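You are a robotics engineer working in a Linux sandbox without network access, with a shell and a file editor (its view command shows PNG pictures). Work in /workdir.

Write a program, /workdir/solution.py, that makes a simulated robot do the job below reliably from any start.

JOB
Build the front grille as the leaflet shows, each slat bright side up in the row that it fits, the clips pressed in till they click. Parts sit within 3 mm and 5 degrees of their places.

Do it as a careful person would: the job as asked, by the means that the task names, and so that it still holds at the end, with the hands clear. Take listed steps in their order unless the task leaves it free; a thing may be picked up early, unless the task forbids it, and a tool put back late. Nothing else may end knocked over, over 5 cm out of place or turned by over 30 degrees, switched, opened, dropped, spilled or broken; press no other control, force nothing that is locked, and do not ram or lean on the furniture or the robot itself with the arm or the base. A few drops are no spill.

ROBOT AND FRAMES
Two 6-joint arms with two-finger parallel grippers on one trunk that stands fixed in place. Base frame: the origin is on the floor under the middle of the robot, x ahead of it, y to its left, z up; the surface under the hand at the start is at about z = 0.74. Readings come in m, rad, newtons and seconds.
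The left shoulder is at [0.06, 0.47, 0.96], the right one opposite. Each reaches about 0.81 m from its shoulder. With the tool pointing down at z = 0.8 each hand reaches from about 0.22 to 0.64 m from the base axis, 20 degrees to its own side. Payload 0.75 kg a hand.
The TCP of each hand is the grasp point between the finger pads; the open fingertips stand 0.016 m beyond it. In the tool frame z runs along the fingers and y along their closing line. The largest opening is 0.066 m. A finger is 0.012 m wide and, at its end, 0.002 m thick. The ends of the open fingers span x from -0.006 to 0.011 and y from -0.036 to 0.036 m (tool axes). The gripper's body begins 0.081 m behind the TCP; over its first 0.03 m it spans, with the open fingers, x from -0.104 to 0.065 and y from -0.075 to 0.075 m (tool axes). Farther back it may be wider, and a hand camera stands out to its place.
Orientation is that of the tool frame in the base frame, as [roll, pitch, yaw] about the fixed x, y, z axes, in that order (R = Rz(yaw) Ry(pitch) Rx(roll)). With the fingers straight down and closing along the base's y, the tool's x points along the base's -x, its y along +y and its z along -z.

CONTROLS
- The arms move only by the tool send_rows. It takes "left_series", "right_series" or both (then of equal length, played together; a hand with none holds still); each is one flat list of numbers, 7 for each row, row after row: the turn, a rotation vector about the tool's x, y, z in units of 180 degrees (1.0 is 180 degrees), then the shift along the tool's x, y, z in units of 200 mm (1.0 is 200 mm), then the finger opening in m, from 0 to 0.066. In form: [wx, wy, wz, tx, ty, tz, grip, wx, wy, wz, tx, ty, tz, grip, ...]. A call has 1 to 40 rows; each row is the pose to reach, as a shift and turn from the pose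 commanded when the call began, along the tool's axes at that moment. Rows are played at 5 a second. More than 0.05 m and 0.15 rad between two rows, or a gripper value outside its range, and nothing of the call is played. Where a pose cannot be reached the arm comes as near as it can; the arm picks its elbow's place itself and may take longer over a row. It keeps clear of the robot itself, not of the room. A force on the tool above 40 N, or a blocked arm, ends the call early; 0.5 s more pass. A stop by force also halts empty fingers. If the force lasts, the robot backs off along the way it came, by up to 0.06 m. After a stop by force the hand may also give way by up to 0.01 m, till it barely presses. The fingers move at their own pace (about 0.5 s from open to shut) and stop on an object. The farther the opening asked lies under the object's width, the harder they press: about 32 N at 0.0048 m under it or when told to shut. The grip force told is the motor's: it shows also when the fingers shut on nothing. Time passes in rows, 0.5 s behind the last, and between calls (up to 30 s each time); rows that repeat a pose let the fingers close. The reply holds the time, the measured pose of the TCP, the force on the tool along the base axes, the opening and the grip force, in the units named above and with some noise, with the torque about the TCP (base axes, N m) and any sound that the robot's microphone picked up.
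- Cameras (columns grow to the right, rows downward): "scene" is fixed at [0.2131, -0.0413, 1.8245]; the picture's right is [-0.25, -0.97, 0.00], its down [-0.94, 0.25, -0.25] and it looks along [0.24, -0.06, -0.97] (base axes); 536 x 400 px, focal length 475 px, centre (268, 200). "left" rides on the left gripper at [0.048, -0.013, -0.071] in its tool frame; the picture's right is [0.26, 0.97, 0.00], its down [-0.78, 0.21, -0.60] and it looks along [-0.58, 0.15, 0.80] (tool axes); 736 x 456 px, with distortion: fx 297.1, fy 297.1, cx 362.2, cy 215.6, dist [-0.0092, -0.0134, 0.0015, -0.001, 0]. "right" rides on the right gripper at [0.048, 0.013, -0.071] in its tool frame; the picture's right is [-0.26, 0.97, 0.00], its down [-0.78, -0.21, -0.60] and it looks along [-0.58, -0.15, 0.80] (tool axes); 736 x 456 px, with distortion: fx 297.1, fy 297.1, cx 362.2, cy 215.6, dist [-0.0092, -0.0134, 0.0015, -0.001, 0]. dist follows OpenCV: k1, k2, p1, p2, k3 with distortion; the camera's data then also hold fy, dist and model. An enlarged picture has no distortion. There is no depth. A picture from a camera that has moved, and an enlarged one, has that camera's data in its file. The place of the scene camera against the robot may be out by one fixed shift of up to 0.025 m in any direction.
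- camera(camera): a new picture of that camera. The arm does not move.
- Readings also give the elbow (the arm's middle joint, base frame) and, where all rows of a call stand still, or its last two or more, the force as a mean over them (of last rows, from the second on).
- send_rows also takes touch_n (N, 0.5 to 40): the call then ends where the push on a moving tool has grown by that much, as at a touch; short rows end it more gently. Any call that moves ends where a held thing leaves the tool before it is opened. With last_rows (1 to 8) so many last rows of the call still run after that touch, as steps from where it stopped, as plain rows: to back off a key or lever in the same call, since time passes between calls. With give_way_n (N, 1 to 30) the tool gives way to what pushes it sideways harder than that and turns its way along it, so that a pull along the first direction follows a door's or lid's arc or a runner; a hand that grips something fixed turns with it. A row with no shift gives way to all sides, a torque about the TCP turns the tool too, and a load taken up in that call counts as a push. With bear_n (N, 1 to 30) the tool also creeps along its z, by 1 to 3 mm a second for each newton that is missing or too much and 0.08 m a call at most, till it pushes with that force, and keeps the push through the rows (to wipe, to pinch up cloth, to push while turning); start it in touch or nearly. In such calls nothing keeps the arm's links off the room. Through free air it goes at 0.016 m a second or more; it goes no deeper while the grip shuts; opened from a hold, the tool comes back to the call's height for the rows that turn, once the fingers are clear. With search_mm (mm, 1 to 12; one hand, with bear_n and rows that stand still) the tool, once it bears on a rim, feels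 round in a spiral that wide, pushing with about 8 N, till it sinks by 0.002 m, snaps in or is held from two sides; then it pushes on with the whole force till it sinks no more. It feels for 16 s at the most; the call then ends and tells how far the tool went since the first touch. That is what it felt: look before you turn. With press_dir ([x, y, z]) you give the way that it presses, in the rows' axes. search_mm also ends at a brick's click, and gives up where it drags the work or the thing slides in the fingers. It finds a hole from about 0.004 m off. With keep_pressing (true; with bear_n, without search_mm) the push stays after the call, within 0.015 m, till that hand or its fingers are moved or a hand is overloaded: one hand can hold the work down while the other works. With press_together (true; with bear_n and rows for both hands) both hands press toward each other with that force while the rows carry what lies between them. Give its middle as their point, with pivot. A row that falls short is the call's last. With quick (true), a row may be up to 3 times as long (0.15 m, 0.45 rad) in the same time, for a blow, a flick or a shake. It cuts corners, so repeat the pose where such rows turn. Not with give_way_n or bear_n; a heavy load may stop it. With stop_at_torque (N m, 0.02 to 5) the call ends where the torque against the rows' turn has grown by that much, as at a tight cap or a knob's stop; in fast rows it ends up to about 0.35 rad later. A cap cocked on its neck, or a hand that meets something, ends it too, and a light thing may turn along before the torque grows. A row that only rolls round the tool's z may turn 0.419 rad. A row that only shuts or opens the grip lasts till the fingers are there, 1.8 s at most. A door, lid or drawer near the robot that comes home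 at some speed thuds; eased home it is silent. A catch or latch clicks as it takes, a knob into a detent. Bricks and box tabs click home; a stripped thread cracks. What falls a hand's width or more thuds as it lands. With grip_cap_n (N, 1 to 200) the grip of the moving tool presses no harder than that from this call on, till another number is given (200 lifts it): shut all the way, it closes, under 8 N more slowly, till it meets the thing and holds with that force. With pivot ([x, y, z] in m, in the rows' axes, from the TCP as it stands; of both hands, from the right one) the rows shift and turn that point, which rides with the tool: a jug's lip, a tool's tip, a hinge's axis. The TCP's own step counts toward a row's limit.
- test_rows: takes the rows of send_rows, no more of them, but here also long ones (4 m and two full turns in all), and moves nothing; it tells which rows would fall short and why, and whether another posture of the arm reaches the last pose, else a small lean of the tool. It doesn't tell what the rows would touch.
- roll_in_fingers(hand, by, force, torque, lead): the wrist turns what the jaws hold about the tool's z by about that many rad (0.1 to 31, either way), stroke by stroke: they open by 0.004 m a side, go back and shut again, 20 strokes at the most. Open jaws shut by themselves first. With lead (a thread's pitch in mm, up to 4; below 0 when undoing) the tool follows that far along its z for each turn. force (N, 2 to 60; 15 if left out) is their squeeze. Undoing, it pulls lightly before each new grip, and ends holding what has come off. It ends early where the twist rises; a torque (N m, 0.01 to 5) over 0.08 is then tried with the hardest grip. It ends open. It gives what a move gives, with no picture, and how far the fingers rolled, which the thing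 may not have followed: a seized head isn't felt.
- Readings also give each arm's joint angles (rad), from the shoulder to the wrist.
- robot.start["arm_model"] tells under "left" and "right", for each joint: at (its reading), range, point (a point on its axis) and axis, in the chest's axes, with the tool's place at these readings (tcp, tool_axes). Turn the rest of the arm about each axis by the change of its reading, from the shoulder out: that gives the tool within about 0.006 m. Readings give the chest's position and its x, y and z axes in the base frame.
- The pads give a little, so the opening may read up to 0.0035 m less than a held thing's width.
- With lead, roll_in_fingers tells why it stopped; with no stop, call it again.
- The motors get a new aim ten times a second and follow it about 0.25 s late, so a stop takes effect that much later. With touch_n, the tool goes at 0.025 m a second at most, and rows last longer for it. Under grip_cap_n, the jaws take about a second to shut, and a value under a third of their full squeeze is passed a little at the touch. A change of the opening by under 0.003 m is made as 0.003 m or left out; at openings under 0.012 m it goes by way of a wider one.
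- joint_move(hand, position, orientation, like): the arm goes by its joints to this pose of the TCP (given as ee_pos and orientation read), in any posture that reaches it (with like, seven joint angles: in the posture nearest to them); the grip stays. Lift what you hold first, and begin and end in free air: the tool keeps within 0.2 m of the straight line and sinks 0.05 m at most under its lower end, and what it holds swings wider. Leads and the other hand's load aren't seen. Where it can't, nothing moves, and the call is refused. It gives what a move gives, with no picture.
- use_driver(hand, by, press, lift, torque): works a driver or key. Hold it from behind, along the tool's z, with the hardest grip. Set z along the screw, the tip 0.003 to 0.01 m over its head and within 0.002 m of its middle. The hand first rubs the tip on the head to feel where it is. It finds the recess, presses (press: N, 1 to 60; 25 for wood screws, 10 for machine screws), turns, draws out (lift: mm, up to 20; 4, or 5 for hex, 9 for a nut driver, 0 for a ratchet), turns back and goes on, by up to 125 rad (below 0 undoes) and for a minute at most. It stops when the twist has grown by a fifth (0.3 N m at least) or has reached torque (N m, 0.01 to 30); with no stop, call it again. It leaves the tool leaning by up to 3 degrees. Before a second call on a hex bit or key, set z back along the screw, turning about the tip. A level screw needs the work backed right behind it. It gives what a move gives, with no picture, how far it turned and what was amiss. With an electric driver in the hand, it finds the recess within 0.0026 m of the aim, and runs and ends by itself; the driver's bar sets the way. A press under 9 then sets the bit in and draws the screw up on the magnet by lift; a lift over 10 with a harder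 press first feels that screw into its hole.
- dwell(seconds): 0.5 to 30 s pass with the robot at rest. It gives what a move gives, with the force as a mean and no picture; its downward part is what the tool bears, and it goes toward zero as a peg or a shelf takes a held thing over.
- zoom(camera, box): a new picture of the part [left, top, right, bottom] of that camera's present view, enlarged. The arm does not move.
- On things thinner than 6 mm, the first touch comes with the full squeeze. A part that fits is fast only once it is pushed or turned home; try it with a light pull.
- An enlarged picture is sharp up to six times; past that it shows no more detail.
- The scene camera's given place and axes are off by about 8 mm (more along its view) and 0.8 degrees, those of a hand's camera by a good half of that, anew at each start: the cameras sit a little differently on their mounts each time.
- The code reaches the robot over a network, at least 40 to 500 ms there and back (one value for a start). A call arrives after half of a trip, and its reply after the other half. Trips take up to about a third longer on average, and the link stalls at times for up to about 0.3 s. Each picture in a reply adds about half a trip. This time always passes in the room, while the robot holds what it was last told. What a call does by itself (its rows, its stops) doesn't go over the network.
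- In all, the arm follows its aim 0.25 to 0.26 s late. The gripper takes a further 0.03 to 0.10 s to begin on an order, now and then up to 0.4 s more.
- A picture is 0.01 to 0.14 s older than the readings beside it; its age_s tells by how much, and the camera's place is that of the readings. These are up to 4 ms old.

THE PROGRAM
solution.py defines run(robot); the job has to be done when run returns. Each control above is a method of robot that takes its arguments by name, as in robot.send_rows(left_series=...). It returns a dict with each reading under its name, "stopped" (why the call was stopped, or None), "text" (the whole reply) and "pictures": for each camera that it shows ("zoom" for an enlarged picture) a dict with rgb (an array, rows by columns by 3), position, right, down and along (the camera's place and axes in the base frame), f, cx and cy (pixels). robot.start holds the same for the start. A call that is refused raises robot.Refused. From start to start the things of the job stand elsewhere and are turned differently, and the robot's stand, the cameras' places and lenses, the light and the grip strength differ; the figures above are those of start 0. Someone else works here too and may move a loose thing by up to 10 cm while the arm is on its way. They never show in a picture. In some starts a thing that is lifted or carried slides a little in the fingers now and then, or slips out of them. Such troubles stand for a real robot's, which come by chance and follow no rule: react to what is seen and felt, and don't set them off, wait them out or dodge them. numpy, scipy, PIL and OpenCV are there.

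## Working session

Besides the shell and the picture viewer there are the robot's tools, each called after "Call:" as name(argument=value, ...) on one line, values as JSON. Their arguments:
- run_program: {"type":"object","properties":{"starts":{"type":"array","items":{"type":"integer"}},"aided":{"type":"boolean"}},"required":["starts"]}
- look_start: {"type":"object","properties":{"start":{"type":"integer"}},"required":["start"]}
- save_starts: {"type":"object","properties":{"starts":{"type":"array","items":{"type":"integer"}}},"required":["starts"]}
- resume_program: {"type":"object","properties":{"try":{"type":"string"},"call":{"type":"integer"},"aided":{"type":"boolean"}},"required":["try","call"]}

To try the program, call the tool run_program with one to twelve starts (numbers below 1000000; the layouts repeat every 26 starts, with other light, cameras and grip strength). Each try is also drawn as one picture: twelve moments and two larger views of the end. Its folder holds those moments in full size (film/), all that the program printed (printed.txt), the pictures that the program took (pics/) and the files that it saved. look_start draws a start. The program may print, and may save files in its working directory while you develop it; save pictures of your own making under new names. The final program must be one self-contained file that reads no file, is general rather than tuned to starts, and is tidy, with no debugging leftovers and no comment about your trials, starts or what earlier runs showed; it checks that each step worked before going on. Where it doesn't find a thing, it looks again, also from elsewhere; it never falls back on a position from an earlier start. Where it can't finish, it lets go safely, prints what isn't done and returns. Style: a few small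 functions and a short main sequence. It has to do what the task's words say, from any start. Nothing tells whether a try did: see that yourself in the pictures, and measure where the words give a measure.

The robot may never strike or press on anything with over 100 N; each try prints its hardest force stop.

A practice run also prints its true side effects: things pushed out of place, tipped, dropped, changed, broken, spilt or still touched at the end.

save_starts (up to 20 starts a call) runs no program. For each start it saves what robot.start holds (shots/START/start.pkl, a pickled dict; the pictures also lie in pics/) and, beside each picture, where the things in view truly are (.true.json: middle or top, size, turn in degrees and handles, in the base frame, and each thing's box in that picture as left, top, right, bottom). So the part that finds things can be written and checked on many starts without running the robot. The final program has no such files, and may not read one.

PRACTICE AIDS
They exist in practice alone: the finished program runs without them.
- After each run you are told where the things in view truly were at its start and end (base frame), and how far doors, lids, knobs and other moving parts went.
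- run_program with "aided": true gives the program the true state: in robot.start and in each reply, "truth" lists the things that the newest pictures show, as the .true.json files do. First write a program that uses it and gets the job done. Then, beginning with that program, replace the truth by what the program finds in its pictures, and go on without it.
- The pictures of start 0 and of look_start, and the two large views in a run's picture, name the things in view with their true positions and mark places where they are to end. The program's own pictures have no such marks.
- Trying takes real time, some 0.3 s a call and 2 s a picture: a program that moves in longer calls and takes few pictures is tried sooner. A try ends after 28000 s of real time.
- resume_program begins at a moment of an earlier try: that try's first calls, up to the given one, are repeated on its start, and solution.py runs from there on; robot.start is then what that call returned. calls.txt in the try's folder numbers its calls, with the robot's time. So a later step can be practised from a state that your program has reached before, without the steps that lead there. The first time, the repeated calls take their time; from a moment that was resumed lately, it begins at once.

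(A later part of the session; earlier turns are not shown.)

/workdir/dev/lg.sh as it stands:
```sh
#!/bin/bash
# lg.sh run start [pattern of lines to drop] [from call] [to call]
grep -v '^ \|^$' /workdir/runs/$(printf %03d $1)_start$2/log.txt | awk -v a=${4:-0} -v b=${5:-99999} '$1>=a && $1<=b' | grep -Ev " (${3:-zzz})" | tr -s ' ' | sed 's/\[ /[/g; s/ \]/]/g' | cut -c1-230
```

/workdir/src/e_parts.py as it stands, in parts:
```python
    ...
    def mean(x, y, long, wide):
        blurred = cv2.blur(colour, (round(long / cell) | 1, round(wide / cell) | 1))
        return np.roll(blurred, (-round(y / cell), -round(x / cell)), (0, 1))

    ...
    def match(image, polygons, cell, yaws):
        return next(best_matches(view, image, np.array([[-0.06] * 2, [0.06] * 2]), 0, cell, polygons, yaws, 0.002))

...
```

```bash
cd /workdir; grep -n "=====" runs/077_start1106/log.txt | tail -22; dev/lg.sh 77 1106 'settle|SEATED|surround|hint|things|head|around' 380 1400 | cut -c1-190 | awk 'NR<=170'
```

```text
50:194 ===== slat 3 0
69:250 ===== slat 4 0
86:301 ===== slat 5 0
103:352 ===== the surround 0
117:396 ===== clip 1 0
142:460 ===== clip 1 1
165:520 ===== clip 1 2
191:589 ===== clip 1 3
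215:654 ===== clip 1 4
246:754 ===== clip 2 0
269:815 ===== clip 2 1
303:910 ===== clip 3 0
335:1006 ===== clip 4 0
351:1038 ===== clip 4 1
369:1072 ===== clip 4 2
385:1105 ===== clip 4 3
399:1138 ===== clip 4 4
417:1172 ===== clip 4 5
431:1205 ===== clip 4 6
447:1238 ===== clip 4 7
463:1274 ===== clip 4 8
481:1308 ===== clip 4 9
385 low 2.6 0.3,0.3,9.8 -1.4,0.5,7.1 -1.3,0.4,4.4 0.2,-1.0,4.8 0.3,0.1,3.1 -1.5,0.3,2.7 -1.5,0.1,2.6
396 ===== clip 1 0
416 clip 1.0 0.89 [652.1 -181.5 36.5] [0. 0. 1.]
416 clip 0.97 0.68 [642.3 -141.3 12.9] [-0.21 -0.94 0.27]
416 hardness [3.7, 17.7]
416 plan 9.9 r [0. 0. 1.1] 24 c9.2 0.029; r [0. 0. 1.1] 24 c0.7 0.026;
425 miss [-1.7 0.6 -1.6] 2.1
430 miss [0.8 -0.8 0.1] 0.6
431 grip 5 17.0 5.6 886.0
432 grip 200 16.6 28.9 887.1
432 closed right 16.6 17.0 [-1.9 -0.7 -2. -1. 0.5 2.7]
434 stand 10.71
437 TROUBLE the stand came up with the clip 
460 ===== clip 1 1
481 clip 0.9 0.93 [655. -181.5 36.5] [0. 0. 1.]
481 clip 0.76 0.59 [645.5 -141.3 13.8] [-0.2 -0.97 0.15]
481 hardness [22.6, 3.8]
481 plan 12.4 r [0. 0. 1.1] 24 c11.7 0.029; r [0. 0. 1.1] 24 c0.7 0.026;
490 miss [0.5 0.2 -0.5] 0.7
491 grip 5 17.2 5.0 1043.1
492 grip 200 16.6 26.1 1044.6
492 closed right 16.6 17.0 [-1.4 0.1 -2.3 2.1 -1.1 2.]
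494 stand 10.21
497 TROUBLE the stand came up with the clip 
520 ===== clip 1 2
541 clip 0.94 0.73 [584.4 -59.4 12.6] [0.65 0.74 0.19]
541 hardness [9.0]
550 clip 1.0 0.88 [656.4 -182.5 36.5] [0. 0. 1.]
550 clip 0.86 0.58 [643.9 -143.2 13.3] [-0.1 -0.96 0.26]
550 hardness [9.0, 3.9, 20.5]
550 plan 11.7 r [0. 0. 1.1] 24 c11.0 0.029; r [0. 0. 1.1] 24 c0.7 0.026;
559 miss [0.5 0.5 1.] 1.2
560 grip 5 17.2 5.6 1226.0
561 grip 200 16.6 28.4 1227.1
561 closed right 16.6 17.0 [-2.9 0.4 -3.8 -1.6 -7.4 3.7]
563 stand 10.78
566 TROUBLE the stand came up with the clip 
589 ===== clip 1 3
610 clip 1.0 0.93 [658.1 -182.6 36.5] [0. 0. 1.]
610 hardness [4.0]
610 plan 14.5 r [0. 0. 1.1] 24 c13.8 0.029; r [0. 0. 1.1] 24 c0.7 0.026;
619 miss [-1.7 1.4 -3.1] 3.3
624 miss [0.7 -2. 0.3] 1.1
625 grip 5 17.2 6.0 1396.4
626 grip 200 16.6 28.7 1397.5
626 closed right 16.6 17.0 [-4. -1.1 -3.2 -3.6 -12.6 2.8]
628 stand 11.49
631 TROUBLE the stand came up with the clip 
654 ===== clip 1 4
675 clip 0.95 0.66 [585.8 -60.6 13.4] [0.63 0.75 0.21]
675 hardness [7.7]
675 plan 30.3 r [2.9 0. -18.3] 103 c22.3 0.014; l [0. 0. -0.5] 0 c0.0 None; l [0. 0. -0.5] 0 c0.0 0.026;
684 miss [0.2 0.1 -0.6] 0.6
685 grip 5 6.3 7.3 1558.8
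686 grip 200 5.9 29.3 1559.8
686 closed right 5.9 6.6 [2.4 -0.7 0.4 4.4 6.3 -0.7]
688 stand 0.0
691 held 0.77 0.7 [-0.8 -0.6] 1 [-0.2 0.2]
691 plan 8.0 r [2.4 0. -16.8] 102 c0.0 None; l [0. 0. -0.5] 0 c0.0 None; l [0. 0. -0.5] 0 c0.0 0.026;
700 miss [-0.6 -0.1 0.7] 0.7
701 grip 5 17.0 6.3 1595.6
702 grip 200 16.6 29.2 1596.7
702 closed left 16.6 17.0 [-1.5 0.7 -1.3 2.7 -4.2 -5.]
708 held 0.76 0.57 [0.3 1.7] 0 [0.8 -0.4]
708 plan 0.0 l [-1.3 -0. -0.1] 0 c0.0 None; l [-1.3 -0. -0.1] 0 c0.0 0.026;
728 low -2.1 0.7,2.0,1.5 -1.2,0.0,-1.1 -1.2,-0.2,0.0 -0.7,0.0,0.9 -0.4,0.2,0.2 -0.3,0.2,1.0 -0.1,-0.2,0.4 0.1,0.4,1.7 0.4,0.3,1.8 0.4,0.1,1.5 0.2,0.1,1.7 0.4,-0.0,1.9 0.4,0.1,2.1 0.6,-0.0,2.
753 press 14.0 [-0.7 -1.1 -1.3] [-3.2, 2.5, 19.6] [0. 1.9] [0. -0. -1.] 1
754 ===== clip 2 0
775 clip 1.0 0.88 [659.7 -184.2 36.5] [0. 0. 1.]
775 hardness [4.0]
775 plan 10.7 r [0. 0. 1.1] 24 c10.0 0.029; r [0. 0. 1.1] 24 c0.7 0.026;
784 miss [-2. -0.2 -2.7] 3.3
789 miss [1.1 0.5 0.2] 1.3
790 grip 5 17.0 5.3 1796.2
791 grip 200 16.6 29.0 1797.3
791 closed right 16.6 17.0 [-5. -0.5 -2.9 1.4 -13.1 0.1]
793 stand 11.89
796 TROUBLE the stand came up with the clip 
815 ===== clip 2 1
836 clip 0.99 0.63 [698.1 -96.8 9.1] [0.97 -0.01 0.24]
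836 clip 0.75 0.27 [688.7 -96.6 6.7] [0.97 0. 0.23]
836 clip 0.73 0.16 [725.1 -83.1 36.6] [0. 0. 1.]
836 clip 0.69 0.25 [722.3 -107.7 38.9] [0. 0. 1.]
836 clip 0.69 0.18 [727. -67.7 36.5] [0. 0. 1.]
836 clip 0.69 0.21 [727.7 -51.7 36.5] [0. 0. 1.]
836 hardness [40.0]
845 clip 1.0 0.88 [661.5 -183.3 36.5] [0. 0. 1.]
845 hardness [40.0, 4.0]
845 plan 12.2 r [0. 0. 1.7] 33 c10.8 0.029; r [0. 0. 1.7] 33 c1.4 0.026;
854 miss [2.1 -0.8 1.5] 2.2
859 miss [-1.2 1.6 -1.] 1.5
860 grip 5 17.0 4.5 1960.5
861 grip 200 16.4 29.1 1961.6
861 closed right 16.4 17.0 [1.9 1.9 0.2 1.4 3.6 1.4]
863 stand 0.0
866 held 0.74 0.72 [1.1 2.6] 0 [-0.4 -0.2]
866 plan 1.4 r [1. -0. 5.7] 32 c0.0 None; r [1. -0. 5.7] 32 c1.4 0.026;
886 low -1.8 -1.1,0.7,0.3 -1.2,-0.7,-0.0 -1.2,-0.4,-0.0 -0.5,0.0,0.0 -0.5,0.2,0.3 -0.6,0.2,0.7 -0.1,-0.1,-1.0 -0.2,0.1,-0.6 -0.0,0.2,-1.1 0.0,0.4,-0.4 0.4,0.6,-0.0 0.1,0.4,0.4 0.1,0.5,-0.1 0
909 press 14.0 [0.8 0. -1.7] [-3.5, -2.6, 18.4] [-0.4 0.] [0. 0. -1.] 1
910 ===== clip 3 0
930 clip 0.98 0.7 [594.6 94.4 8.2] [-0.3 -0.92 0.23]
930 clip 0.64 0.29 [599.1 107.1 9.8] [0.2 0.14 -0.97]
930 hardness [5.1]
930 plan 25.0 l [-3.9 0. 5.9] 103 c16.1 0.029; r [0. 0. -0.5] 0 c0.0 None; r [0. 0. -0.5] 0 c0.0 0.026;
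939 miss [0.6 -0.2 -1.] 1.2
940 grip 5 17.0 5.7 2119.7
941 grip 200 16.4 29.1 2120.9
941 closed left 16.4 17.0 [0.2 2.5 0.5 -7.7 -1.1 -3.7]
943 stand 0.0
946 held 0.76 0.57 [0. 0.2] 1 [0.8 0.2]
946 plan 8.7 l [-3.2 -0. 5.6] 104 c0.0 None; r [0. 0. -0.5] 0 c0.0 None; r [0. 0. -0.5] 0 c0.0 0.026;
955 miss [0.9 0.8 1.1] 1.3
956 grip 5 18.5 3.9 2163.4
957 grip 200 16.6 28.5 2164.5
957 closed right 16.6 17.0 [-0.9 1.2 -0.6 -1.8 -2.7 1.9]
963 held 0.74 0.6 [1.7 1.8] 0 [0.6 0.2]
963 plan 0.0 r [0.8 -0. 0.7] 0 c0.0 None; r [0.8 -0. 0.7] 0 c0.0 0.026;
983 low -3.3 -0.8,-0.8,0.0 -1.1,-0.5,-0.2 -0.3,-0.1,0.0 -0.5,0.2,0.1 -0.4,0.3,0.6 -0.5,0.3,0.5 -0.2,0.3,0.9 -0.1,0.3,0.4 -0.1,0.5,0.6 -0.1,0.7,0.6 -0.3,0.6,0.5 -0.2,0.9,0.7 -0.2,0.5,-0.0 -0.
1005 press 10.0 [0.1 1.4 -1.4] [-3.4, -1.6, 21.1] [0. -1.5] [0. 0. -1.] 1
1006 ===== clip 4 0
1026 clip 1.0 0.7 [697.6 -97. 8.8] [0.96 -0.02 0.26]
1026 clip 0.72 0.21 [681.8 -99.2 19.9] [-0.06 0.04 -1.]
1026 clip 0.7 0.17 [719.4 -86. 28.5] [0. 0. 1.]
1026 clip 0.67 0.24 [718.3 -105.6 36.5] [0. 0. 1.]
1026 hardness [40.0]
1026 shifts -2.0 None [0.0]
1026 TROUBLE the part lies where no hand can take it 
1038 ===== clip 4 1
1060 clip 0.99 0.63 [697.5 -96.9 9.1] [0.97 -0.01 0.25]
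1060 clip 0.75 0.3 [688.3 -96.7 6.5] [0.98 0. 0.21]
1060 clip 0.73 0.16 [724.5 -83.5 37.1] [0. 0. 1.]
1060 clip 0.7 0.24 [723.9 -107.5 36.5] [0. 0. 1.]
1060 clip 0.69 0.2 [727.6 -52.2 36.5] [0. 0. 1.]
1060 clip 0.69 0.2 [727.3 -70. 36.5] [0. 0. 1.]
1060 hardness [40.0]
1060 shifts -2.0 None [0.0]
1060 TROUBLE the part lies where no hand can take it 
1072 ===== clip 4 2
1093 clip 0.99 0.66 [697.8 -96.8 8.1] [0.98 0. 0.22]
1093 clip 0.74 0.26 [687.5 -97.8 16.8] [0.08 0.12 -0.99]
1093 clip 0.67 0.3 [733.3 -90.5 21.9] [-0.04 0.96 0.28]
1093 clip 0.66 0.33 [730.4 -107.6 22.6] [0. 0. 1.]
1093 hardness [40.0]
1093 shifts -2.0 None [0.0]
1093 TROUBLE the part lies where no hand can take it 
1105 ===== clip 4 3
1126 clip 1.0 0.73 [697.9 -96.8 8.3] [0.97 -0.01 0.24]
1126 clip 0.71 0.23 [689.4 -97.4 13.7] [0.08 0.25 -0.96]
1126 hardness [40.0]
1126 shifts -2.0 None [0.0]
1126 TROUBLE the part lies where no hand can take it 
1138 ===== clip 4 4
1160 clip 0.99 0.71 [697.7 -96.9 8.9] [0.97 -0.01 0.25]
1160 clip 0.73 0.17 [685.5 -105.5 28.7] [0. 0. 1.]
1160 clip 0.7 0.12 [728. -93.9 36.5] [0. 0. 1.]
1160 clip 0.7 0.23 [727.1 -110.8 40.] [0. 0. 1.]
1160 clip 0.7 0.18 [729.1 -78.9 36.5] [0. 0. 1.]
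1160 clip 0.66 0.26 [735. -64.7 24.9] [-0.31 0.9 0.29]
1160 hardness [40.0]
1160 shifts -2.0 None [0.0]
1160 TROUBLE the part lies where no hand can take it 
1172 ===== clip 4 5
1193 clip 1.0 0.64 [698.2 -96.6 8.4] [0.97 -0.01 0.23]
1193 clip 0.77 0.34 [688.8 -96.5 6.3] [0.97 -0.01 0.24]
1193 hardness [40.0]
1193 shifts -2.0 None [0.0]
1193 TROUBLE the part lies where no hand can take it 
1205 ===== clip 4 6
1226 clip 0.99 0.69 [697.5 -96.6 8.6] [0.98 -0. 0.22]
1226 clip 0.76 0.27 [687.2 -98.3 17.3] [0.1 0.08 -0.99]
```

```bash
cd /workdir && cat src/g_plan.py src/h_hands.py
```

```text
# ---------------------------------------------------------------- planning grasps

TIP = np.array([0.0034, 0, 0.0157])
Grasp = collections.namedtuple("Grasp", "pose spot width cost")
Hold = collections.namedtuple("Hold", "arm grasp tool opening cost")


class Part:
    """A kind of part: its body, its grasps, and the turns after which it looks the same."""

    def __init__(self, solids, spins, entry=0.0, sway=(0, 0)):
        self.body, self.grasps = Body(solids), []
        self.twins = [turned(Z, spin) for spin in spins]
        self.entry, self.sway, self.is_clip = entry, sway, solids is CLIP_SOLIDS
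        self.shown = solids[:1] if self.is_clip else [] if solids is STAND_SOLIDS else solids

    def add_grasps(self, spot, width, beyond, leans, cost):
        """Grasps that close along the spot's y axis, the fingertips reaching beyond it."""
        for lean in sorted({*leans, *np.negative(leans)}):
            self.grasps.append(Grasp(spot @ turned(Y, lean) @ DOWN @ pose(beyond * Z - TIP), spot[:3, 3], width, cost))


def slat_part(length):
    part = Part([box([-length / 2, -0.005, -0.008], [length / 2, 0.005, 0.008])], (0, 180), 0.016, (0.004, 0.002))
    for x in (0, 0.035, -0.035, 0.07, -0.07):
        part.add_grasps(pose(x * X), 0.01, 0.005, (0, 12, 24, 33), 900 * x * x)
        for roll, width, beyond in ((90, 0.016, 0.0028), (-90, 0.016, 0.0028), (180, 0.01, 0.005)):
            part.add_grasps(pose(x * X) @ turned(X, roll), width, beyond, (0, 12, 24), 900 * x * x)
    return part


def surround_part():
    part = Part(SURROUND_SOLIDS, (0,), 0.007, (0.0025, 0.002))
    for x, y, spin in itertools.product((0, 0.035, -0.035), (0.085, -0.085), (0, 180)):
        part.add_grasps(pose([x, y, 0.0095]) @ turned(Z, spin), 0.02, 0.0025, (0, 12, 24, 33), 4000 * x * x)
    return part


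@lru_cache(maxsize=None)
def clip_part():
    part = Part(CLIP_SOLIDS, range(0, 360, 15), 0.025, (0.0014, 0.0014))
    for lean in (0, 12, 24, 33):
        part.add_grasps(pose((0.004 * np.sin(np.radians(lean)) - 0.0005) * Z), 0.017, 0, [lean], 0)
    part.add_grasps(pose(0.005 * Z), 0.017, 0.004, (42, 53, 65, 77, 90, 103, 113, 122), 1)
    part.add_grasps(pose(0.005 * Z), 0.017, 0.0015, (53, 65, 77, 90, 103), 8)
    part.add_grasps(pose(-0.013 * Z), 0.0066, 0.0045, (77, 90, 103, 113, 122, 140, 160, 180), 0)
    part.add_grasps(pose(-0.019 * Z), 0.0066, 0.003, (45, 60, 68, 90, 103, 113, 122), 3)
    part.add_grasps(pose(0.005 * Z) @ turned(X, 90), 0.0098, -0.002, [0], 3)
    part.add_grasps(pose(-0.009 * Z) @ turned(X, 90), 0.038, 0.0025, [0], 4)
    return part


def stand_part():
    part = Part(STAND_SOLIDS, (0,))
    for post, spin in itertools.product(POSTS, range(0, 360, 90)):
        part.add_grasps(pose(post + 0.029 * Z) @ turned(Z, spin), 0.0166, 0.004, (0, 12, 24, 33, 42), 0)
    return part


def shut_fingertips():
    """A clip whose grasps are touches on the top of its head."""
    part, top = Part(CLIP_SOLIDS, range(0, 360, 15)), pose(0.0098 * Z)
    part.add_grasps(top, 0, 0, (0, 12, 24, 33), 0)
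    for roll in (15, -15, 30, -30):
        part.add_grasps(top @ turned(X, roll), 0, 0, (0, 24), 2)
    return part


def tightness(least_gap):
    return (max(0, 0.004 - least_gap) / 0.0015) ** 2


def crowding(part, T, hold, things):
    """The cost of how close the hand comes to the things, and its open fingers to the part at T."""
    hands = [(hand_body(width), hold.tool) for width in (hold.opening, hold.grasp.width)]
    return tightness(min(*gaps(hands, things + [(TABLE_TOP, pose(-0.002 * Z))]), gap(*hands[0], part.body, T) + 0.002))


def eased(part, T, hold, things):
    """The hold, shifted a little away from what it comes close to."""
    options = [((norm(shift) / 0.002) ** 2, hold._replace(tool=pose(shift) @ hold.tool))
               for shift in grid([-0.002] * 2, [0.0025] * 2, 0, 0.001).reshape(-1, 3)]
    return min(options, key=lambda option: option[0] + crowding(part, T, option[1], things))[1]


def holds(arms, part, T, things, spares, skews=(0 * Z,), held=None):
    """The best way for each arm to have each grasp on a part that lies at T.

    A hand that comes down turned by one of the skews turns the part as it shuts; a wide one may jam.
    With held, that grasp alone counts, and the joints may come closer to their limits.
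    """
    found, leeway = [], LEEWAY / 2 if held else 0
    for arm, grasp in itertools.product(arms, [held] if held else part.grasps):
        options, wide = [], grasp.width > 0.015
        for twin, skew in itertools.product(part.twins, skews):
            spot = apply(T @ twin, grasp.spot)
            tool = pose(spot, skew) @ pose(-spot) @ T @ twin @ grasp.pose
            ends = [arm.solve(raised(tool, z), leeway) if tool[2, 2] < -0.55 else None for z in (-0.005, LIFT)]
            if all(q is not None for q in ends):
                strain = 8 * (1 + tool[2, 2]) + 0.1 * ends[0][5] ** 2
                strain += 30 * max(0, ends[0][1] - 1.14) + 5 * max(0, 0.9 - ends[1][2])
                awry = 10 * norm(skew) + 10 * (wide and skew.any())
                width = grasp.width + norm(skew) * (0.006 if wide else 0.014)
                options.append((grasp.cost + strain + awry, tool, width))
        best = Hold(arm, grasp, None, None, 40)
        for cost, tool, width in sorted(options, key=lambda option: option[0]):
            for spare in spares:
                extra, opening = 400 * (spares[0] - spare), round(width + spare, 3)
                if cost + extra < best.cost:
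                    hold = Hold(arm, grasp, tool, opening, cost + extra)
                    hold = hold._replace(cost=hold.cost + crowding(part, T, hold, things))
                    best = min(best, hold, key=lambda hold: hold.cost)
        if best.tool is not None:
            found.append(best)
    return found


def takes_of(arms, part, T, things):
    lying = part.is_clip and abs(T[2, 2]) < 0.9
    skews = [0.25 * (yaw * Z + tilt * T[:3, 1]) for yaw in range(-3, 4) for tilt in (-1, 0, 1)] if lying else [0 * Z]
    return holds(arms, part, T, things, [0.012, 0.007], skews)


def meeting(bench, part, giver, taker):
    """Where one hand can pass the part to the other: the cost, and the poses of both hands."""
    a, options = giver.grasp.pose, []
    for twin in part.twins:
        b = twin @ taker.grasp.pose
        if -0.75 < a[:3, 2] @ b[:3, 2] < 0.6:
            options.append((2 * abs(a[:3, 1] @ b[:3, 1]), b))
    best = 20, None
    for cost, b in sorted(options, key=lambda option: option[0]):
        if cost >= best[0]:
            break
        cost += tightness(gap(hand_body(round(giver.grasp.width + 0.008, 3)), a,
                              hand_body(round(taker.grasp.width + 0.012, 3)), b) - 0.001)
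        leftward = unit(b[:3, 2] - a[:3, 2]) * np.sign(giver.arm.shoulder[1])
        middle, up = pose((a[:3, 3] + b[:3, 3]) / 2), -unit(a[:3, 2] + b[:3, 2])
        middle[:3, :3] = np.c_[np.cross(leftward, up), leftward, up]
        for pitch, roll, x, y in itertools.product((-15, -45), (0, 20, -20), (0.42, 0.48), (0, 0.08, -0.08)):
            T = pose([x, y, TABLE + 0.18]) @ turned(Y, pitch) @ turned(X, roll) @ inv(middle)
            tools = [(arm, T @ tool @ pose(-back * Z))
                     for arm, tool in ((giver.arm, a), (taker.arm, b)) for back in (0, 0.06)]
            if cost < best[0] and all(arm.solve(tool) is not None for arm, tool in tools):
                if gaps([(part.body, T)] + [(hand_body(0.03), tool) for _, tool in tools], bench.walls()).min() > 0.02:
                    best = cost, (T @ a, T @ b)
    return best


def plan(bench, part, takes, puts):
    """The cheapest chain of holds from a take, by way of hand-overs, to a put; empty if there is none."""
    def offer(cost, chain):
        put = ends.get((chain[-1].arm, id(chain[-1].grasp)))
        heapq.heappush(queue, (cost + min(put.cost if put else np.inf, 8 + least), next(order), cost, chain))

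    ends = {(put.arm, id(put.grasp)): put for put in sorted(puts, key=lambda put: -put.cost)}
    least, queue, order, reached = min((put.cost for put in puts), default=np.inf), [], itertools.count(), set()
    for take in takes:
        offer(take.cost, [take])
    while queue and queue[0][0] < 120:
        total, _, cost, chain = heapq.heappop(queue)
        key = chain[-1].arm, id(chain[-1].grasp)
        if key in reached:
            continue
        if chain[-1].tool is None:
            extra, tools = meeting(bench, part, *chain[-2:])
            if tools:
                offer(cost + extra, chain[:-1] + [chain[-1]._replace(tool=tools)])
        elif key in ends and cost + ends[key].cost <= total:
            LOG('plan', round(total, 1), *['%s %s %d c%.1f %s;' % (h.arm.side[0], mm(apply(h.grasp.pose, TIP)), np.degrees(np.arccos(-h.grasp.pose[2, 2])), h.cost, h.opening) for h in chain + [ends[key]]])
            return chain + [ends[key]]
        else:
            reached.add(key)
            for grasp in part.grasps:
                offer(cost + 8 + grasp.cost, chain + [Hold(bench.other(key[0]), grasp, None, None, 0)])
    return []
# ---------------------------------------------------------------- handling parts

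GENTLE, FIRM = 5, 200


def close_on(arm, part, tool, grasp, slack=0.004):
    """Shuts the fingers for a grasp meant for the pose tool; the pads centre the part, the rest stays."""
    for force in (GENTLE, FIRM) if part.is_clip else (FIRM,):
        arm.set_grip(0, grip_cap_n=force)
        LOG('grip', force, mm(arm.width), arm.reply[arm.side + '_finger_force'], arm.reply['t'])
    held = inv(grasp.pose)
    shift = step_to(held, inv(arm.tool()) @ tool @ held)
    LOG('closed', arm.side, mm(arm.width), mm(grasp.width), mm(shift))
    if arm.width < SHUT or abs(arm.width - grasp.width) > slack:
        arm.set_grip(max(arm.width, grasp.width) + 0.008)
        return False
    arm.load, arm.grasp = part, grasp._replace(pose=inv(stepped(held, shift * [1, 0, 1, 0, 1, 0])))
    return True


def let_go(arm):
    arm.load = None
    arm.set_grip(max(arm.width, arm.grasp.width) + 0.009)


def check_grip(arm):
    if arm.width < SHUT:
        arm.load = None
        raise Trouble("the part slipped out of the fingers")


def lifts_stand(bench, arm):
    """Whether the hand's camera sees the clip stand elsewhere than in its place on the table."""
    if "stand" not in bench.things:
        return False
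    view = arm.look().without(bench.things["stand"][1], STAND_SOLIDS, 10)
    yellow = cv2.erode(np.uint8((yellowness(view) > 0.55) & (view.light > 30)), np.ones((3, 3)))
    LOG('stand', round(100 * yellow.mean(), 2))
    return yellow.mean() > 0.004


def come_down(bench, part, T, take):
    """Looks that the part is still at T and brings the open fingers round it; tells whether they got there."""
    arm, tool = take.arm, take.tool
    q = arm.solve(raised(tool, 0.04) @ pose(-0.05 * Z), LEEWAY / 2)
    view = bench.look_from(arm, arm.solve(raised(tool, LIFT), LEEWAY) if q is None else q)
    if part.shown and not shows(view, T, part.shown):
        raise Trouble("the part is no longer where it was seen")
    arm.set_grip(take.opening)
    along_pads = unit(tool[2, 1] * tool[:3, 1] - Z)
    return arm.close_in(lambda: tool, 0.028 * along_pads) < 0.007


def pick(bench, part, T, take):
    arm, tool = take.arm, take.tool
    held = come_down(bench, part, T, take) and close_on(arm, part, tool, take.grasp, 0.03 if part.is_clip else 0.004)
    arm.slide(raised(tool, LIFT), 0.008)
    if not held:
        raise Trouble("the fingers did not get hold of the part")
    check_grip(arm)
    if part.is_clip and lifts_stand(bench, arm):
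        arm.slide(tool, 0.005)
        let_go(arm)
        arm.slide(raised(tool, LIFT), 0.008)
        raise Trouble("the stand came up with the clip")
    return arm


def drag(bench, part, T, take, end, force):
    """Pinches the part, draws it over the table till the hand is at end, and lets go."""
    arm = take.arm
    if come_down(bench, part, T, take):
        arm.set_grip(0, grip_cap_n=force)
        LOG('pinched', mm(arm.width))
        try:
            if arm.width > SHUT:
                arm.slide(raised(take.tool, (end - take.tool)[2, 3]), 0.003)
                arm.slide(end, 0.004)
                LOG('dragged', mm(arm.width), mm(step_to(arm.tool(), end)[:3]))
        finally:
            arm.set_grip(max(arm.width + 0.009, take.opening))
    arm.slide(raised(arm.tool(), LIFT), 0.008)


def inspect_clip(bench, arm):
    """Makes known how the clip lies in the fingers."""
    if not -0.002 < arm.width - arm.grasp.width < 0:
        raise Trouble("the clip is askew in the fingers")
    for view in itertools.islice(bench.side_views(arm), 3):
        check_grip(arm)
        held = measure_held(view, arm.tool(), inv(arm.grasp.pose))
        if held is not None:
            arm.grasp = arm.grasp._replace(pose=inv(held))
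            return
    raise Trouble("the clip is not to be seen in the fingers")


def hand_over(bench, giver, hold):
    def target():
        giver.take(taker.reply)
        return giver.tool() @ inv(giving) @ taking

    part, taker, (giving, taking) = giver.load, hold.arm, hold.tool
    bench.park(taker)
    bench.travel(giver, giver.solve(giving))
    giver.rest()
    check_grip(giver)
    taker.set_grip(hold.grasp.width + 0.012)
    bench.travel(taker, taker.solve(target() @ pose(-0.06 * Z), LEEWAY))
    held = taker.close_in(target, 0.022 * taking[:3, 2]) < 0.004 and close_on(taker, part, target(), hold.grasp)
    leaver = giver if held else taker
    if held:
        let_go(giver)
    leaver.slide(leaver.tool(leaver.goal) @ pose(-0.05 * Z), 0.008)
    bench.park(leaver)
    if not held:
        raise Trouble("the other hand did not get hold of the part")
    return taker


def lower(arm, tool):
    """Lowers the held part, swaying it past the edges, till it is blocked; returns what is missing."""
    part = arm.load
    trace = []
    corners = itertools.cycle(rectangle(*part.sway) @ (tool @ inv(arm.grasp.pose))[:3, :2].T)
    missing = step_to(tool, arm.tool())[:3]
    for height in np.arange(part.entry + 0.001, -0.006, -0.002):
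        lag = missing[2] - height
        sway = (missing[2] > part.entry / 4) * (lag > 0.0045 if part.is_clip else np.clip(lag / 0.006, 1, 1.5))
        aim = pose(sway * next(corners) + height * Z) @ tool
        if arm.solve(aim, LEEWAY) is not None:
            arm.slide(aim, 0.003)
        check_grip(arm)
        missing = step_to(tool, arm.tool())[:3]
        trace.append('%.1f,%.1f,%.1f' % tuple(mm(missing @ OUT['frame'][:3, :3] - part.is_clip * height * Z)))
        if missing[2] - height > (0.012 if not part.is_clip else 0.009 if missing[2] > part.entry / 4 else 0.004):
            break
    LOG('low', mm(missing[2]), *trace)
    return missing


def insert(bench, arm, tool):
    """Lowers the held part into its place and lets go, unless it is a clip that misses its hole."""
    bench.travel(arm, arm.solve(raised(tool, LIFT), LEEWAY))
    check_grip(arm)
    arm.settle(raised(tool, arm.load.entry + 0.006), tool)
    missing = lower(arm, tool)
    if not arm.load.is_clip or missing[2] < 0.011 and norm(missing[:2]) < 0.006:
        arm.slide(raised(tool, max(0, missing[2] - 0.003)))
        let_go(arm)
    arm.slide(raised(tool, LIFT), 0.008)


def set_down(bench, arm):
    """Lays what the hand holds, as flat as it can, on the barest spot of the table that it reaches."""
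    def lowered(tool):
        return raised(tool, TABLE + 0.001 - min(apply(T, body.points)[:, 2].min() for body, T in carried(arm, tool)))

    def cost(tool):
        under = bench.scene.sample(taken, bench.scene.project(apply(tool @ held, arm.load.body.points))[None])
        return 20 * np.nan_to_num(under, nan=1).mean() + norm(tool[:2, 3] - [0.46, 0.6 * arm.shoulder[1]])

    things, held = bench.obstacles() + [(Body(bench.grille), bench.frame)], inv(arm.grasp.pose)
    taken = sum(cv2.dilate(greyness(bench.scene), np.ones((size, size))) > 0.5 for size in (9, 25)).astype(np.float32)
    spots = grid([0.36, -0.64], [0.62, 0.66], 0, 0.04).reshape(-1, 3)
    flat = min((lowered(DOWN @ turned(Y, lean)) for lean in range(-39, 40, 3)),
               key=lambda tool: apply(tool @ held, arm.load.body.middle)[2] + 0.01 * tool[2, 2])
    for tool in sorted((pose(spot) @ turned(Z, yaw) @ flat for spot in spots for yaw in range(0, 360, 15)), key=cost):
        above = arm.solve(raised(tool, LIFT))
        if above is not None and arm.solve(tool) is not None and gaps(carried(arm, tool), things).min() > 0.03:
            bench.travel(arm, above)
            arm.slide(tool, 0.008)
            let_go(arm)
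            arm.slide(raised(tool, LIFT), 0.008)
            return
    raise Trouble("there is no spot to lay the part on")


def press(bench, T):
    """Presses the head of the clip at T with shut fingertips till it clicks or bears the greatest force."""
    hold = min(holds(bench.arms, shut_fingertips(), T, [], [0]), key=lambda hold: hold.cost, default=None)
    if hold is None:
        raise Trouble("the clip is out of reach")
    arm, tool, clicks, steer = hold.arm, hold.tool, bench.clicks(), 0 * Z
    bench.park(bench.other(arm))
    bench.travel(arm, arm.solve(raised(tool, LIFT)))
    arm.set_grip(0)
    arm.settle(raised(tool, 0.022), tool)
    for depth in np.arange(0.002, 0.06, 0.004):
        aim = pose(steer - depth * Z) @ tool
        if arm.solve(aim, LEEWAY) is None:
            break
        arm.slide(aim, 0.004)
        drift, force = apply(arm.tool(), TIP) - apply(tool, TIP), arm.reply[arm.side + "_wrist_force"]
        if bench.clicks() > clicks or arm.lost or norm(force) > 37 or norm(drift) > 0.0085:
            break
        steer = steer - 1.5 * (drift - drift.clip(-0.001, 0.001)) * [1, 1, 0]
    LOG('press', mm(depth), mm(drift), force, mm(steer[:2]), tool[:3, 2].round(1), bench.clicks() - clicks)
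    arm.slide(raised(tool, LIFT), 0.008)
```

```bash
cd /workdir && cat src/c_arm.py; cat src/x_jam.py src/x_wig.py | head -80
```

```text
# ---------------------------------------------------------------- arms

UPPER_ARM, FOREARM, HAND = np.array([0.05955, 0, 0.3]), 0.3, 0.199744
LOW = np.array([-2.0, -1.7, 0.5, -2.9, 0.25, -2.95])
HIGH = np.array([2.0, 1.2, 2.3, 2.9, 1.9, 2.95])
LEEWAY = np.array([0.1, 0.015, 0.25, 0.08, 0.1, 0.06])
PARKS = np.array([[1.5, 0.3, 1.2, 0, 1.5, 0], [2.3, 0.7, 0.85, 0, 1.45, 0]])
DOWN = turned(Y, 180)
OPEN, SHUT = 0.066, 0.003
FINGER = np.array([[15.7, -1.5, 8.3, 2.2], [-10, -10.7, 13.5, 13.3],
                   [-30, -18, 22, 24], [-74, -33, 34, 31]]) / 1000
FINGER_SIDE = np.array([[-1.5, 15.7], [8.3, 15.7], [17.3, -30], [7.8, -30],
                        [2.1, -1.6], [-8.4, -30], [-18.9, -30]]) / 1000


def finger_solids(width):
    """Each finger as convex pieces between its cross-sections (z, x from, x to, thickness)."""
    rings = [[[x, width / 2 + y, z] for x in (near, far) for y in (0, thick)] for z, near, far, thick in FINGER]
    return [np.array(a + b) * [1, side, 1] for a, b in zip(rings, rings[1:]) for side in (1, -1)]


def forward(shoulder, q):
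    T = pose(shoulder, q[0] * Z) @ pose(turn=q[1] * Y) @ pose(UPPER_ARM, (q[2] - np.pi / 2) * Y)
    T = T @ pose(FOREARM * X, q[3] * X) @ pose(turn=q[4] * Y) @ pose(turn=q[5] * X)
    return T @ pose(HAND * X, np.pi / 2 * Y)


def inverse(shoulder, T):
    """Joint angles with the elbow up and the wrist bent down; None if out of reach."""
    x, y, z = T[:3, 3] - HAND * T[:3, 2] - shoulder
    upper, span, kink = norm(UPPER_ARM), norm([x, y, z]), np.arctan2(UPPER_ARM[0], UPPER_ARM[2])
    if not 0.1 < span < upper + FOREARM - 1e-5:
        return None
    lift = np.arccos((upper ** 2 + span ** 2 - FOREARM ** 2) / (2 * upper * span))
    bend = np.arccos((upper ** 2 + FOREARM ** 2 - span ** 2) / (2 * upper * FOREARM))
    q = [np.arctan2(y, x), np.arctan2(np.hypot(x, y), z) - lift - kink, np.pi - bend + kink]
    M = pose(turn=(np.pi / 2 - q[1] - q[2]) * Y) @ pose(turn=-q[0] * Z) @ T
    wrist = [np.arctan2(M[1, 2], -M[2, 2]), np.arccos(M[0, 2]), np.arctan2(M[0, 1], -M[0, 0])]
    return np.array(q + wrist)


def hidden_share(shoulder, eye, q):
    """How much of the table an arm at q hides from a camera at eye."""
    tool, elbow = forward(shoulder, q), apply(pose(shoulder, q[0] * Z) @ pose(turn=q[1] * Y), UPPER_ARM)
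    joints = np.array([shoulder, elbow, apply(tool, -HAND * Z), tool[:3, 3]])
    links = np.linspace(joints[:-1], joints[1:], 12).reshape(-1, 3)
    rays = unit(grid([0.3, -0.7], [0.68, 0.6], TABLE, 0.03).reshape(-1, 1, 3) - eye)
    return (norm(np.cross(rays, links - eye), axis=2).min(axis=1) < 0.05).mean()


class Arm:
    """One arm. Poses are true ones; joint angles are those that the motors read."""

    def __init__(self, robot, side):
        self.robot, self.side = robot, side
        self.shoulder = np.array([0.06, 0.47 if side == "left" else -0.47, 0.96])
        self.base, self.offsets, self.tip = np.eye(4), np.zeros(6), np.eye(4)
        self.clicks = 0
        self.take(robot.start)
        self.given_mount = inv(self.read) @ camera_pose(robot.start["pictures"][side])
        self.mount = self.given_mount
        self.grip, self.load, self.grasp = OPEN, None, None
        self.way, self.error = np.zeros(6), np.zeros(6)
        self.parks = PARKS * [np.sign(self.shoulder[1]), 1, 1, 1, 1, 1]
        eye = robot.start["pictures"]["scene"]["position"]
        self.parked = min(self.parks, key=partial(hidden_share, self.shoulder, eye))
        self.aim, self.goal, self.lost = None, self.q, True

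    def take(self, reply):
        self.reply = reply
        turn = Rotation.from_euler("xyz", reply[self.side + "_orientation"]).as_rotvec()
        self.read = pose(reply[self.side + "_ee_pos"], turn)
        self.q = inverse(self.shoulder, self.read)
        self.width = reply[self.side + "_grip_width"]
        self.clicks += "snap" in str(reply.get("heard"))

    def tool(self, q=None):
        return self.base @ forward(self.shoulder, (self.q if q is None else q) + self.offsets) @ self.tip

    def solve(self, T, leeway=0):
        q = inverse(self.shoulder, inv(self.base) @ T @ inv(self.tip))
        if q is None:
            return None
        q = q - self.offsets
        return q if (q > LOW - leeway).all() and (q < HIGH + leeway).all() else None

    def command(self, q):
        """The pose to command so that sag and friction leave the joints at q."""
        reach = norm((forward(self.shoulder, q)[:3, 3] - self.shoulder)[:2])
        sag = np.array([0, 0.038, 0.019, 0, 0.004, 0]) * reach
        friction = np.array([0.005, 0.026 * reach, 0.007, 0.002, 0.003, 0.004])
        return forward(self.shoulder, q - sag + friction * self.way - self.error)

    def jump(self, q):
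        """Goes to q by the joints, which also makes the commanded pose known."""
        self.way, self.error = np.zeros(6), np.zeros(6)
        aim, mirror = self.command(q), -1 if self.side == "left" else 1
        self.take(self.robot.joint_move(
            hand=self.side, position=aim[:3, 3].tolist(),
            orientation=Rotation.from_matrix(aim[:3, :3]).as_euler("xyz").tolist(),
            like=(np.insert(q, 2, 0) * [mirror, 1, 1, 1, mirror, 1, mirror]).tolist()))
        self.aim, self.goal, self.lost = aim, q, False

    def send(self, aims, **options):
        """Plays commanded poses; tells whether all of them were played."""
        rows, last = [], self.aim
        for aim in aims:
            step = step_to(last, aim)
            count = int(max(norm(step[:3]) / 0.048, norm(step[3:]) / 0.145)) + 1
            rows += [stepped(last, step * (k + 1) / count) for k in range(count)]
            last = aim
        for first in range(0, len(rows), 40):
            moves = [inv(self.aim) @ row for row in rows[first:first + 40]]
            series = [[*turn_of(move) / np.pi, *move[:3, 3] / 0.2, self.grip] for move in moves]
            self.take(self.robot.send_rows(**{self.side + "_series": np.ravel(series).tolist()},
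                                           **options))
            self.aim = self.aim @ moves[-1]
            if self.reply["stopped"]:
                self.aim, self.goal, self.lost = self.read, self.q, True
                return False
        return True

    def follow(self, path, rest=None, **options):
        aims = []
        for q in path:
            self.way = np.clip(self.way + (q - self.goal) / 0.002, -1, 1)
            self.goal = q
            aims.append(self.command(q))
        if rest is not None:
            aims.append(aims[-1])
            self.way = rest
        return self.send(aims + [self.command(self.goal)], **options)

    def swing(self, a, b, pace=0.04):
        """Rows of joint angles from a to b that start and end gently."""
        probes = [self.tool(a + (b - a) * t) for t in np.linspace(0, 1, 9)]
        steps = np.array([step_to(A, B) for A, B in zip(probes, probes[1:])])
        size = np.maximum(norm(steps[:, :3], axis=1), 0.3 * norm(steps[:, 3:], axis=1)).max()
        count = int(8 * size / pace) + 1
        shares = np.cumsum([0.5] + [1] * (count - 1) + [0.5]) / count
        return [a + (b - a) * share for share in shares]

    def line(self, B, pace):
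        """Rows of joint angles for a straight move."""
        A = self.tool(self.goal)
        step = step_to(A, B)
        count = int(max(norm(step[:3]), 0.2 * norm(step[3:])) / pace) + 1
        path = [self.solve(stepped(A, step * (k + 1) / count), LEEWAY) for k in range(count)]
        if any(q is None for q in path):
            raise Trouble("a straight move is out of reach")
        return path

    def slide(self, T, pace=0.006):
        return self.follow(self.line(T, pace))

    def settle(self, T, onward):
        """Comes to rest at T with each joint's friction taken up toward the pose onward; tells whether it got there."""
        q, beyond = self.solve(T, LEEWAY), self.solve(onward, LEEWAY)
        if q is None or beyond is None:
            raise Trouble("a pose is out of reach")
        run_up = np.sign(beyond - q) * [0.010, 0.016, 0.012, 0.012, 0.012, 0.016]
        path = [q - run_up * share for share in (1, 1, 0.7, 0.4, 0.15, 0)]
        for count in (1, 2, 3):
            if not self.follow(path, np.clip((beyond - q) / 0.008, -1, 1)):
                return False
            self.error = self.error + (self.q - q) / count
        LOG('settle', mm(step_to(self.tool(), T)))
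        return True

    def close_in(self, target, way):
        """Comes to target() by a smooth move along way, anew if it ends a little off; returns how far off it is."""
        shift = np.zeros(3)
        for count in range(4):
            start = pose(shift - way) @ target()
            ready = self.slide(start) and self.settle(start, pose(way) @ start)
            if not (ready and self.slide(pose(shift) @ target(), 0.005)):
                return np.inf
            miss = step_to(self.tool(), target())[:3]
            weighed = norm(miss @ target()[:3, :3] * [1, 0.5, 1])
            LOG('miss', mm(miss), mm(weighed))
            if not 0.0017 + 0.0005 * count < weighed < 0.008:
                break
            shift += np.clip(0.6 * miss, -0.0015, 0.0015)
        return weighed

    def rest(self):
        self.send([self.aim] * 2)

    def set_grip(self, width, **options):
        self.grip = min(width, OPEN)
        return self.send([self.aim] * 2, **options)

    def look(self, window=None):
        if window is None:
            picture = self.robot.camera(camera=self.side)["pictures"][self.side]
        else:
            picture = self.robot.zoom(camera=self.side, box=list(window))["pictures"]["zoom"]
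        view = View(picture, self.tool() @ self.mount)
        view.q, view.width = self.q, self.width
        return view

    def unfingered(self, view):
        return view.without(view.T @ inv(self.mount), finger_solids(view.width), 5)


def go(b):
    b.note_things(b.overview())
    T = look_for_clips(b, np.array([0.5608, -0.0315, 0.76]))[0]; T[2, 3] = TABLE + 0.034
    part = clip_part()
    for trial in range(10):
        hs = [h for h in holds(b.arms[1:], part, T, [], [0.012]) if abs(np.degrees(np.arccos(-h.grasp.pose[2, 2])) - 33) < 1]
        take = sorted(hs, key=lambda h: h.cost)[0]; arm, tool = take.arm, T @ take.twin @ take.grasp.pose
        if trial >= 5: tool = raised(tool, 0.002)
        b.travel(arm, arm.solve(raised(tool, 0.05))) if trial == 0 else None
        arm.set_grip(take.opening); arm.settle(raised(tool, 0.022), tool); arm.slide(tool, 0.005); arm.make_good()
        def st():
            v = arm.look((184, 60, 552, 288)); return [(t['centre'], t['yaw'], t['tilt']) for t in truth(b, 'stand')]
        arm.set_grip(0); t0 = arm.tool(); LOG('trial', trial, mm(arm.width), mm(step_to(tool, t0)), st())
        for h in ([0.02] if trial % 2 else [0.003, 0.006, 0.01, 0.015, 0.02]):
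            arm.slide(raised(tool, h), 0.008); LOG('   up', mm(step_to(t0, arm.tool())))
        LOG('   stand', st())
        arm.slide(tool, 0.005); arm.set_grip(take.opening); arm.slide(raised(tool, 0.03))
def go(b):
    b.note_things(b.overview())
    rng = np.random.default_rng(1); row = 1
    length, seat = SLAT_LENGTHS[row], pose([0, 0.054 - 0.027 * row, 0.016])
    T, nb = find_slat(b, length)
    for off in ([2.5,0],[-2.5,0],[0,1.8],[0,-1.8],[3.5,1],[-3.5,-1],[2,-2],[-2,2],[0,0]):
        LOG('=== off', off)
        part = slat_part(length); part.taps = part.taps[:1]
        try: move_part(b, part, T, [(Body([prism(FRAME_OUTLINE, 0, 0.008)]), b.frame)] , [b.frame @ seat @ pose([off[0] / 1000, off[1] / 1000, 0])], lambda: 0)
        except Trouble as t: LOG('TROUBLE', t)
        views = b.look_across(b.frame @ seat, 0.27, SLAT_GAZES)
        measure_frame(b, views)
        T, _ = measure_slat(views, raised(b.frame @ seat, 0.008))
        LOG('SEATED', mm(step_to(seat, inv(b.frame) @ T)))
```

```bash
cd /workdir && cat > dev/j1.py <<'E'
import glob,re,numpy as np,collections
rows=[]
for d in sorted(glob.glob('/workdir/runs/0[67][0-9]_start*')):
    n=int(d.split('/')[-1][:3])
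    if n<64: continue
    try: L=[re.sub(' +',' ',l.strip()) for l in open(d+'/log.txt')]
    except: continue
    plan=closed=None; clips=[]
    for l in L:
        w=l.split()
        if len(w)<2: continue
        if w[1]=='=====': plan=None; clips=[]
        if w[1]=='plan' and plan is None: plan=l
        if w[1]=='miss': miss=l
        if w[1]=='closed': closed=l
        if w[1]=='stand' and plan:
            m=re.match(r'\d+ plan \S+ (\w) \[(.*?)\] (\d+) c(\S+)',plan)
            tip=np.array(m[2].split(),float); lean=int(m[3])
            if abs(tip[0])<0.1 and lean<=33 or True:
                rows.append((d.split('/')[-1],int(w[0]),m[1],lean,tip,float(w[2])>0.4,np.array(re.search(r'\[(.*?)\]',closed)[1].split(),float),np.array(re.search(r'\[(.*?)\]',miss)[1].split(),float)))
c=collections.Counter((r[3],r[5]) for r in rows); print(sorted(c.items()))
for r in rows:
    if r[5]: print(r[0],int(r[0].split('start')[1])%26,r[1],r[2],r[3],r[4],r[6],r[7])
S=np.array([r[6] for r in rows if r[3]<=33 and not r[5]]); print(S.mean(0).round(1),S.std(0).round(1))
E
python3 dev/j1.py
```

```text
[((0, False), 5), ((11, False), 27), ((24, False), 38), ((24, True), 8), ((32, False), 23), ((32, True), 1), ((33, False), 51), ((33, True), 6), ((41, False), 7), ((42, False), 8), ((52, False), 28), ((53, False), 11), ((65, False), 2), ((77, False), 20), ((89, False), 8), ((90, False), 49), ((103, False), 22), ((113, False), 5), ((122, False), 1), ((140, False), 1), ((160, False), 2)]
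064_start1028 14 426 r 24 [0.  0.  1.1] [-3.  -0.6 -2.6 -1.  -8.2  3. ] [ 0.3 -0.7  0.6]
064_start1028 14 602 r 24 [0.  0.  1.1] [-2.  -0.6 -1.6  1.8 -1.9  1.4] [ 0.4 -1.  -1.5]
064_start1028 14 877 r 24 [0.  0.  1.1] [-3.   0.2 -2.4  0.8 -9.9  1.5] [0.1 0.  0.1]
065_start1033 19 426 r 33 [0.  0.  1.7] [-1.5  0.1 -1.3 -0.8 -1.5 -0. ] [0.  0.6 0.7]
065_start1033 19 498 r 33 [0.  0.  1.7] [-0.9  0.5 -1.9 -0.1 -1.4  2.5] [-1.9  0.8 -1.3]
065_start1033 19 657 l 33 [0.  0.  1.7] [-2.6 -0.  -2.3 -1.9 -3.   0.5] [ 0.4  1.1 -0.4]
068_start1059 19 468 r 33 [0.  0.  1.7] [-1.4  0.2 -1.5  4.8  1.1 -0.3] [ 0.1  0.8 -0.1]
070_start1085 19 623 r 32 [0.  0.  1.7] [ 3.1  1.1 -1.7 -1.5  0.7 -2.5] [ 2.7 -1.6 -0.5]
077_start1106 14 434 r 24 [0.  0.  1.1] [-1.9 -0.7 -2.  -1.   0.5  2.7] [ 0.8 -0.8  0.1]
077_start1106 14 494 r 24 [0.  0.  1.1] [-1.4  0.1 -2.3  2.1 -1.1  2. ] [ 0.5  0.2 -0.5]
077_start1106 14 563 r 24 [0.  0.  1.1] [-2.9  0.4 -3.8 -1.6 -7.4  3.7] [0.5 0.5 1. ]
077_start1106 14 628 r 24 [0.  0.  1.1] [ -4.   -1.1  -3.2  -3.6 -12.6   2.8] [ 0.7 -2.   0.3]
077_start1106 14 793 r 24 [0.  0.  1.1] [ -5.   -0.5  -2.9   1.4 -13.1   0.1] [1.1 0.5 0.2]
077_start3009 19 466 r 33 [0.  0.  1.7] [-3.7 -0.3 -2.6 -0.2 -4.3 -1. ] [ 0.8 -0.1  0.2]
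077_start3009 19 725 r 33 [0.  0.  1.7] [-2.4  0.3 -2.5 -1.5 -7.3 -2.2] [-1.2 -0.4 -0.2]
[-0.8 -0.1 -0.9  0.2 -0.9 -0.1] [1.4 1.  0.9 3.1 4.5 3.3]
```

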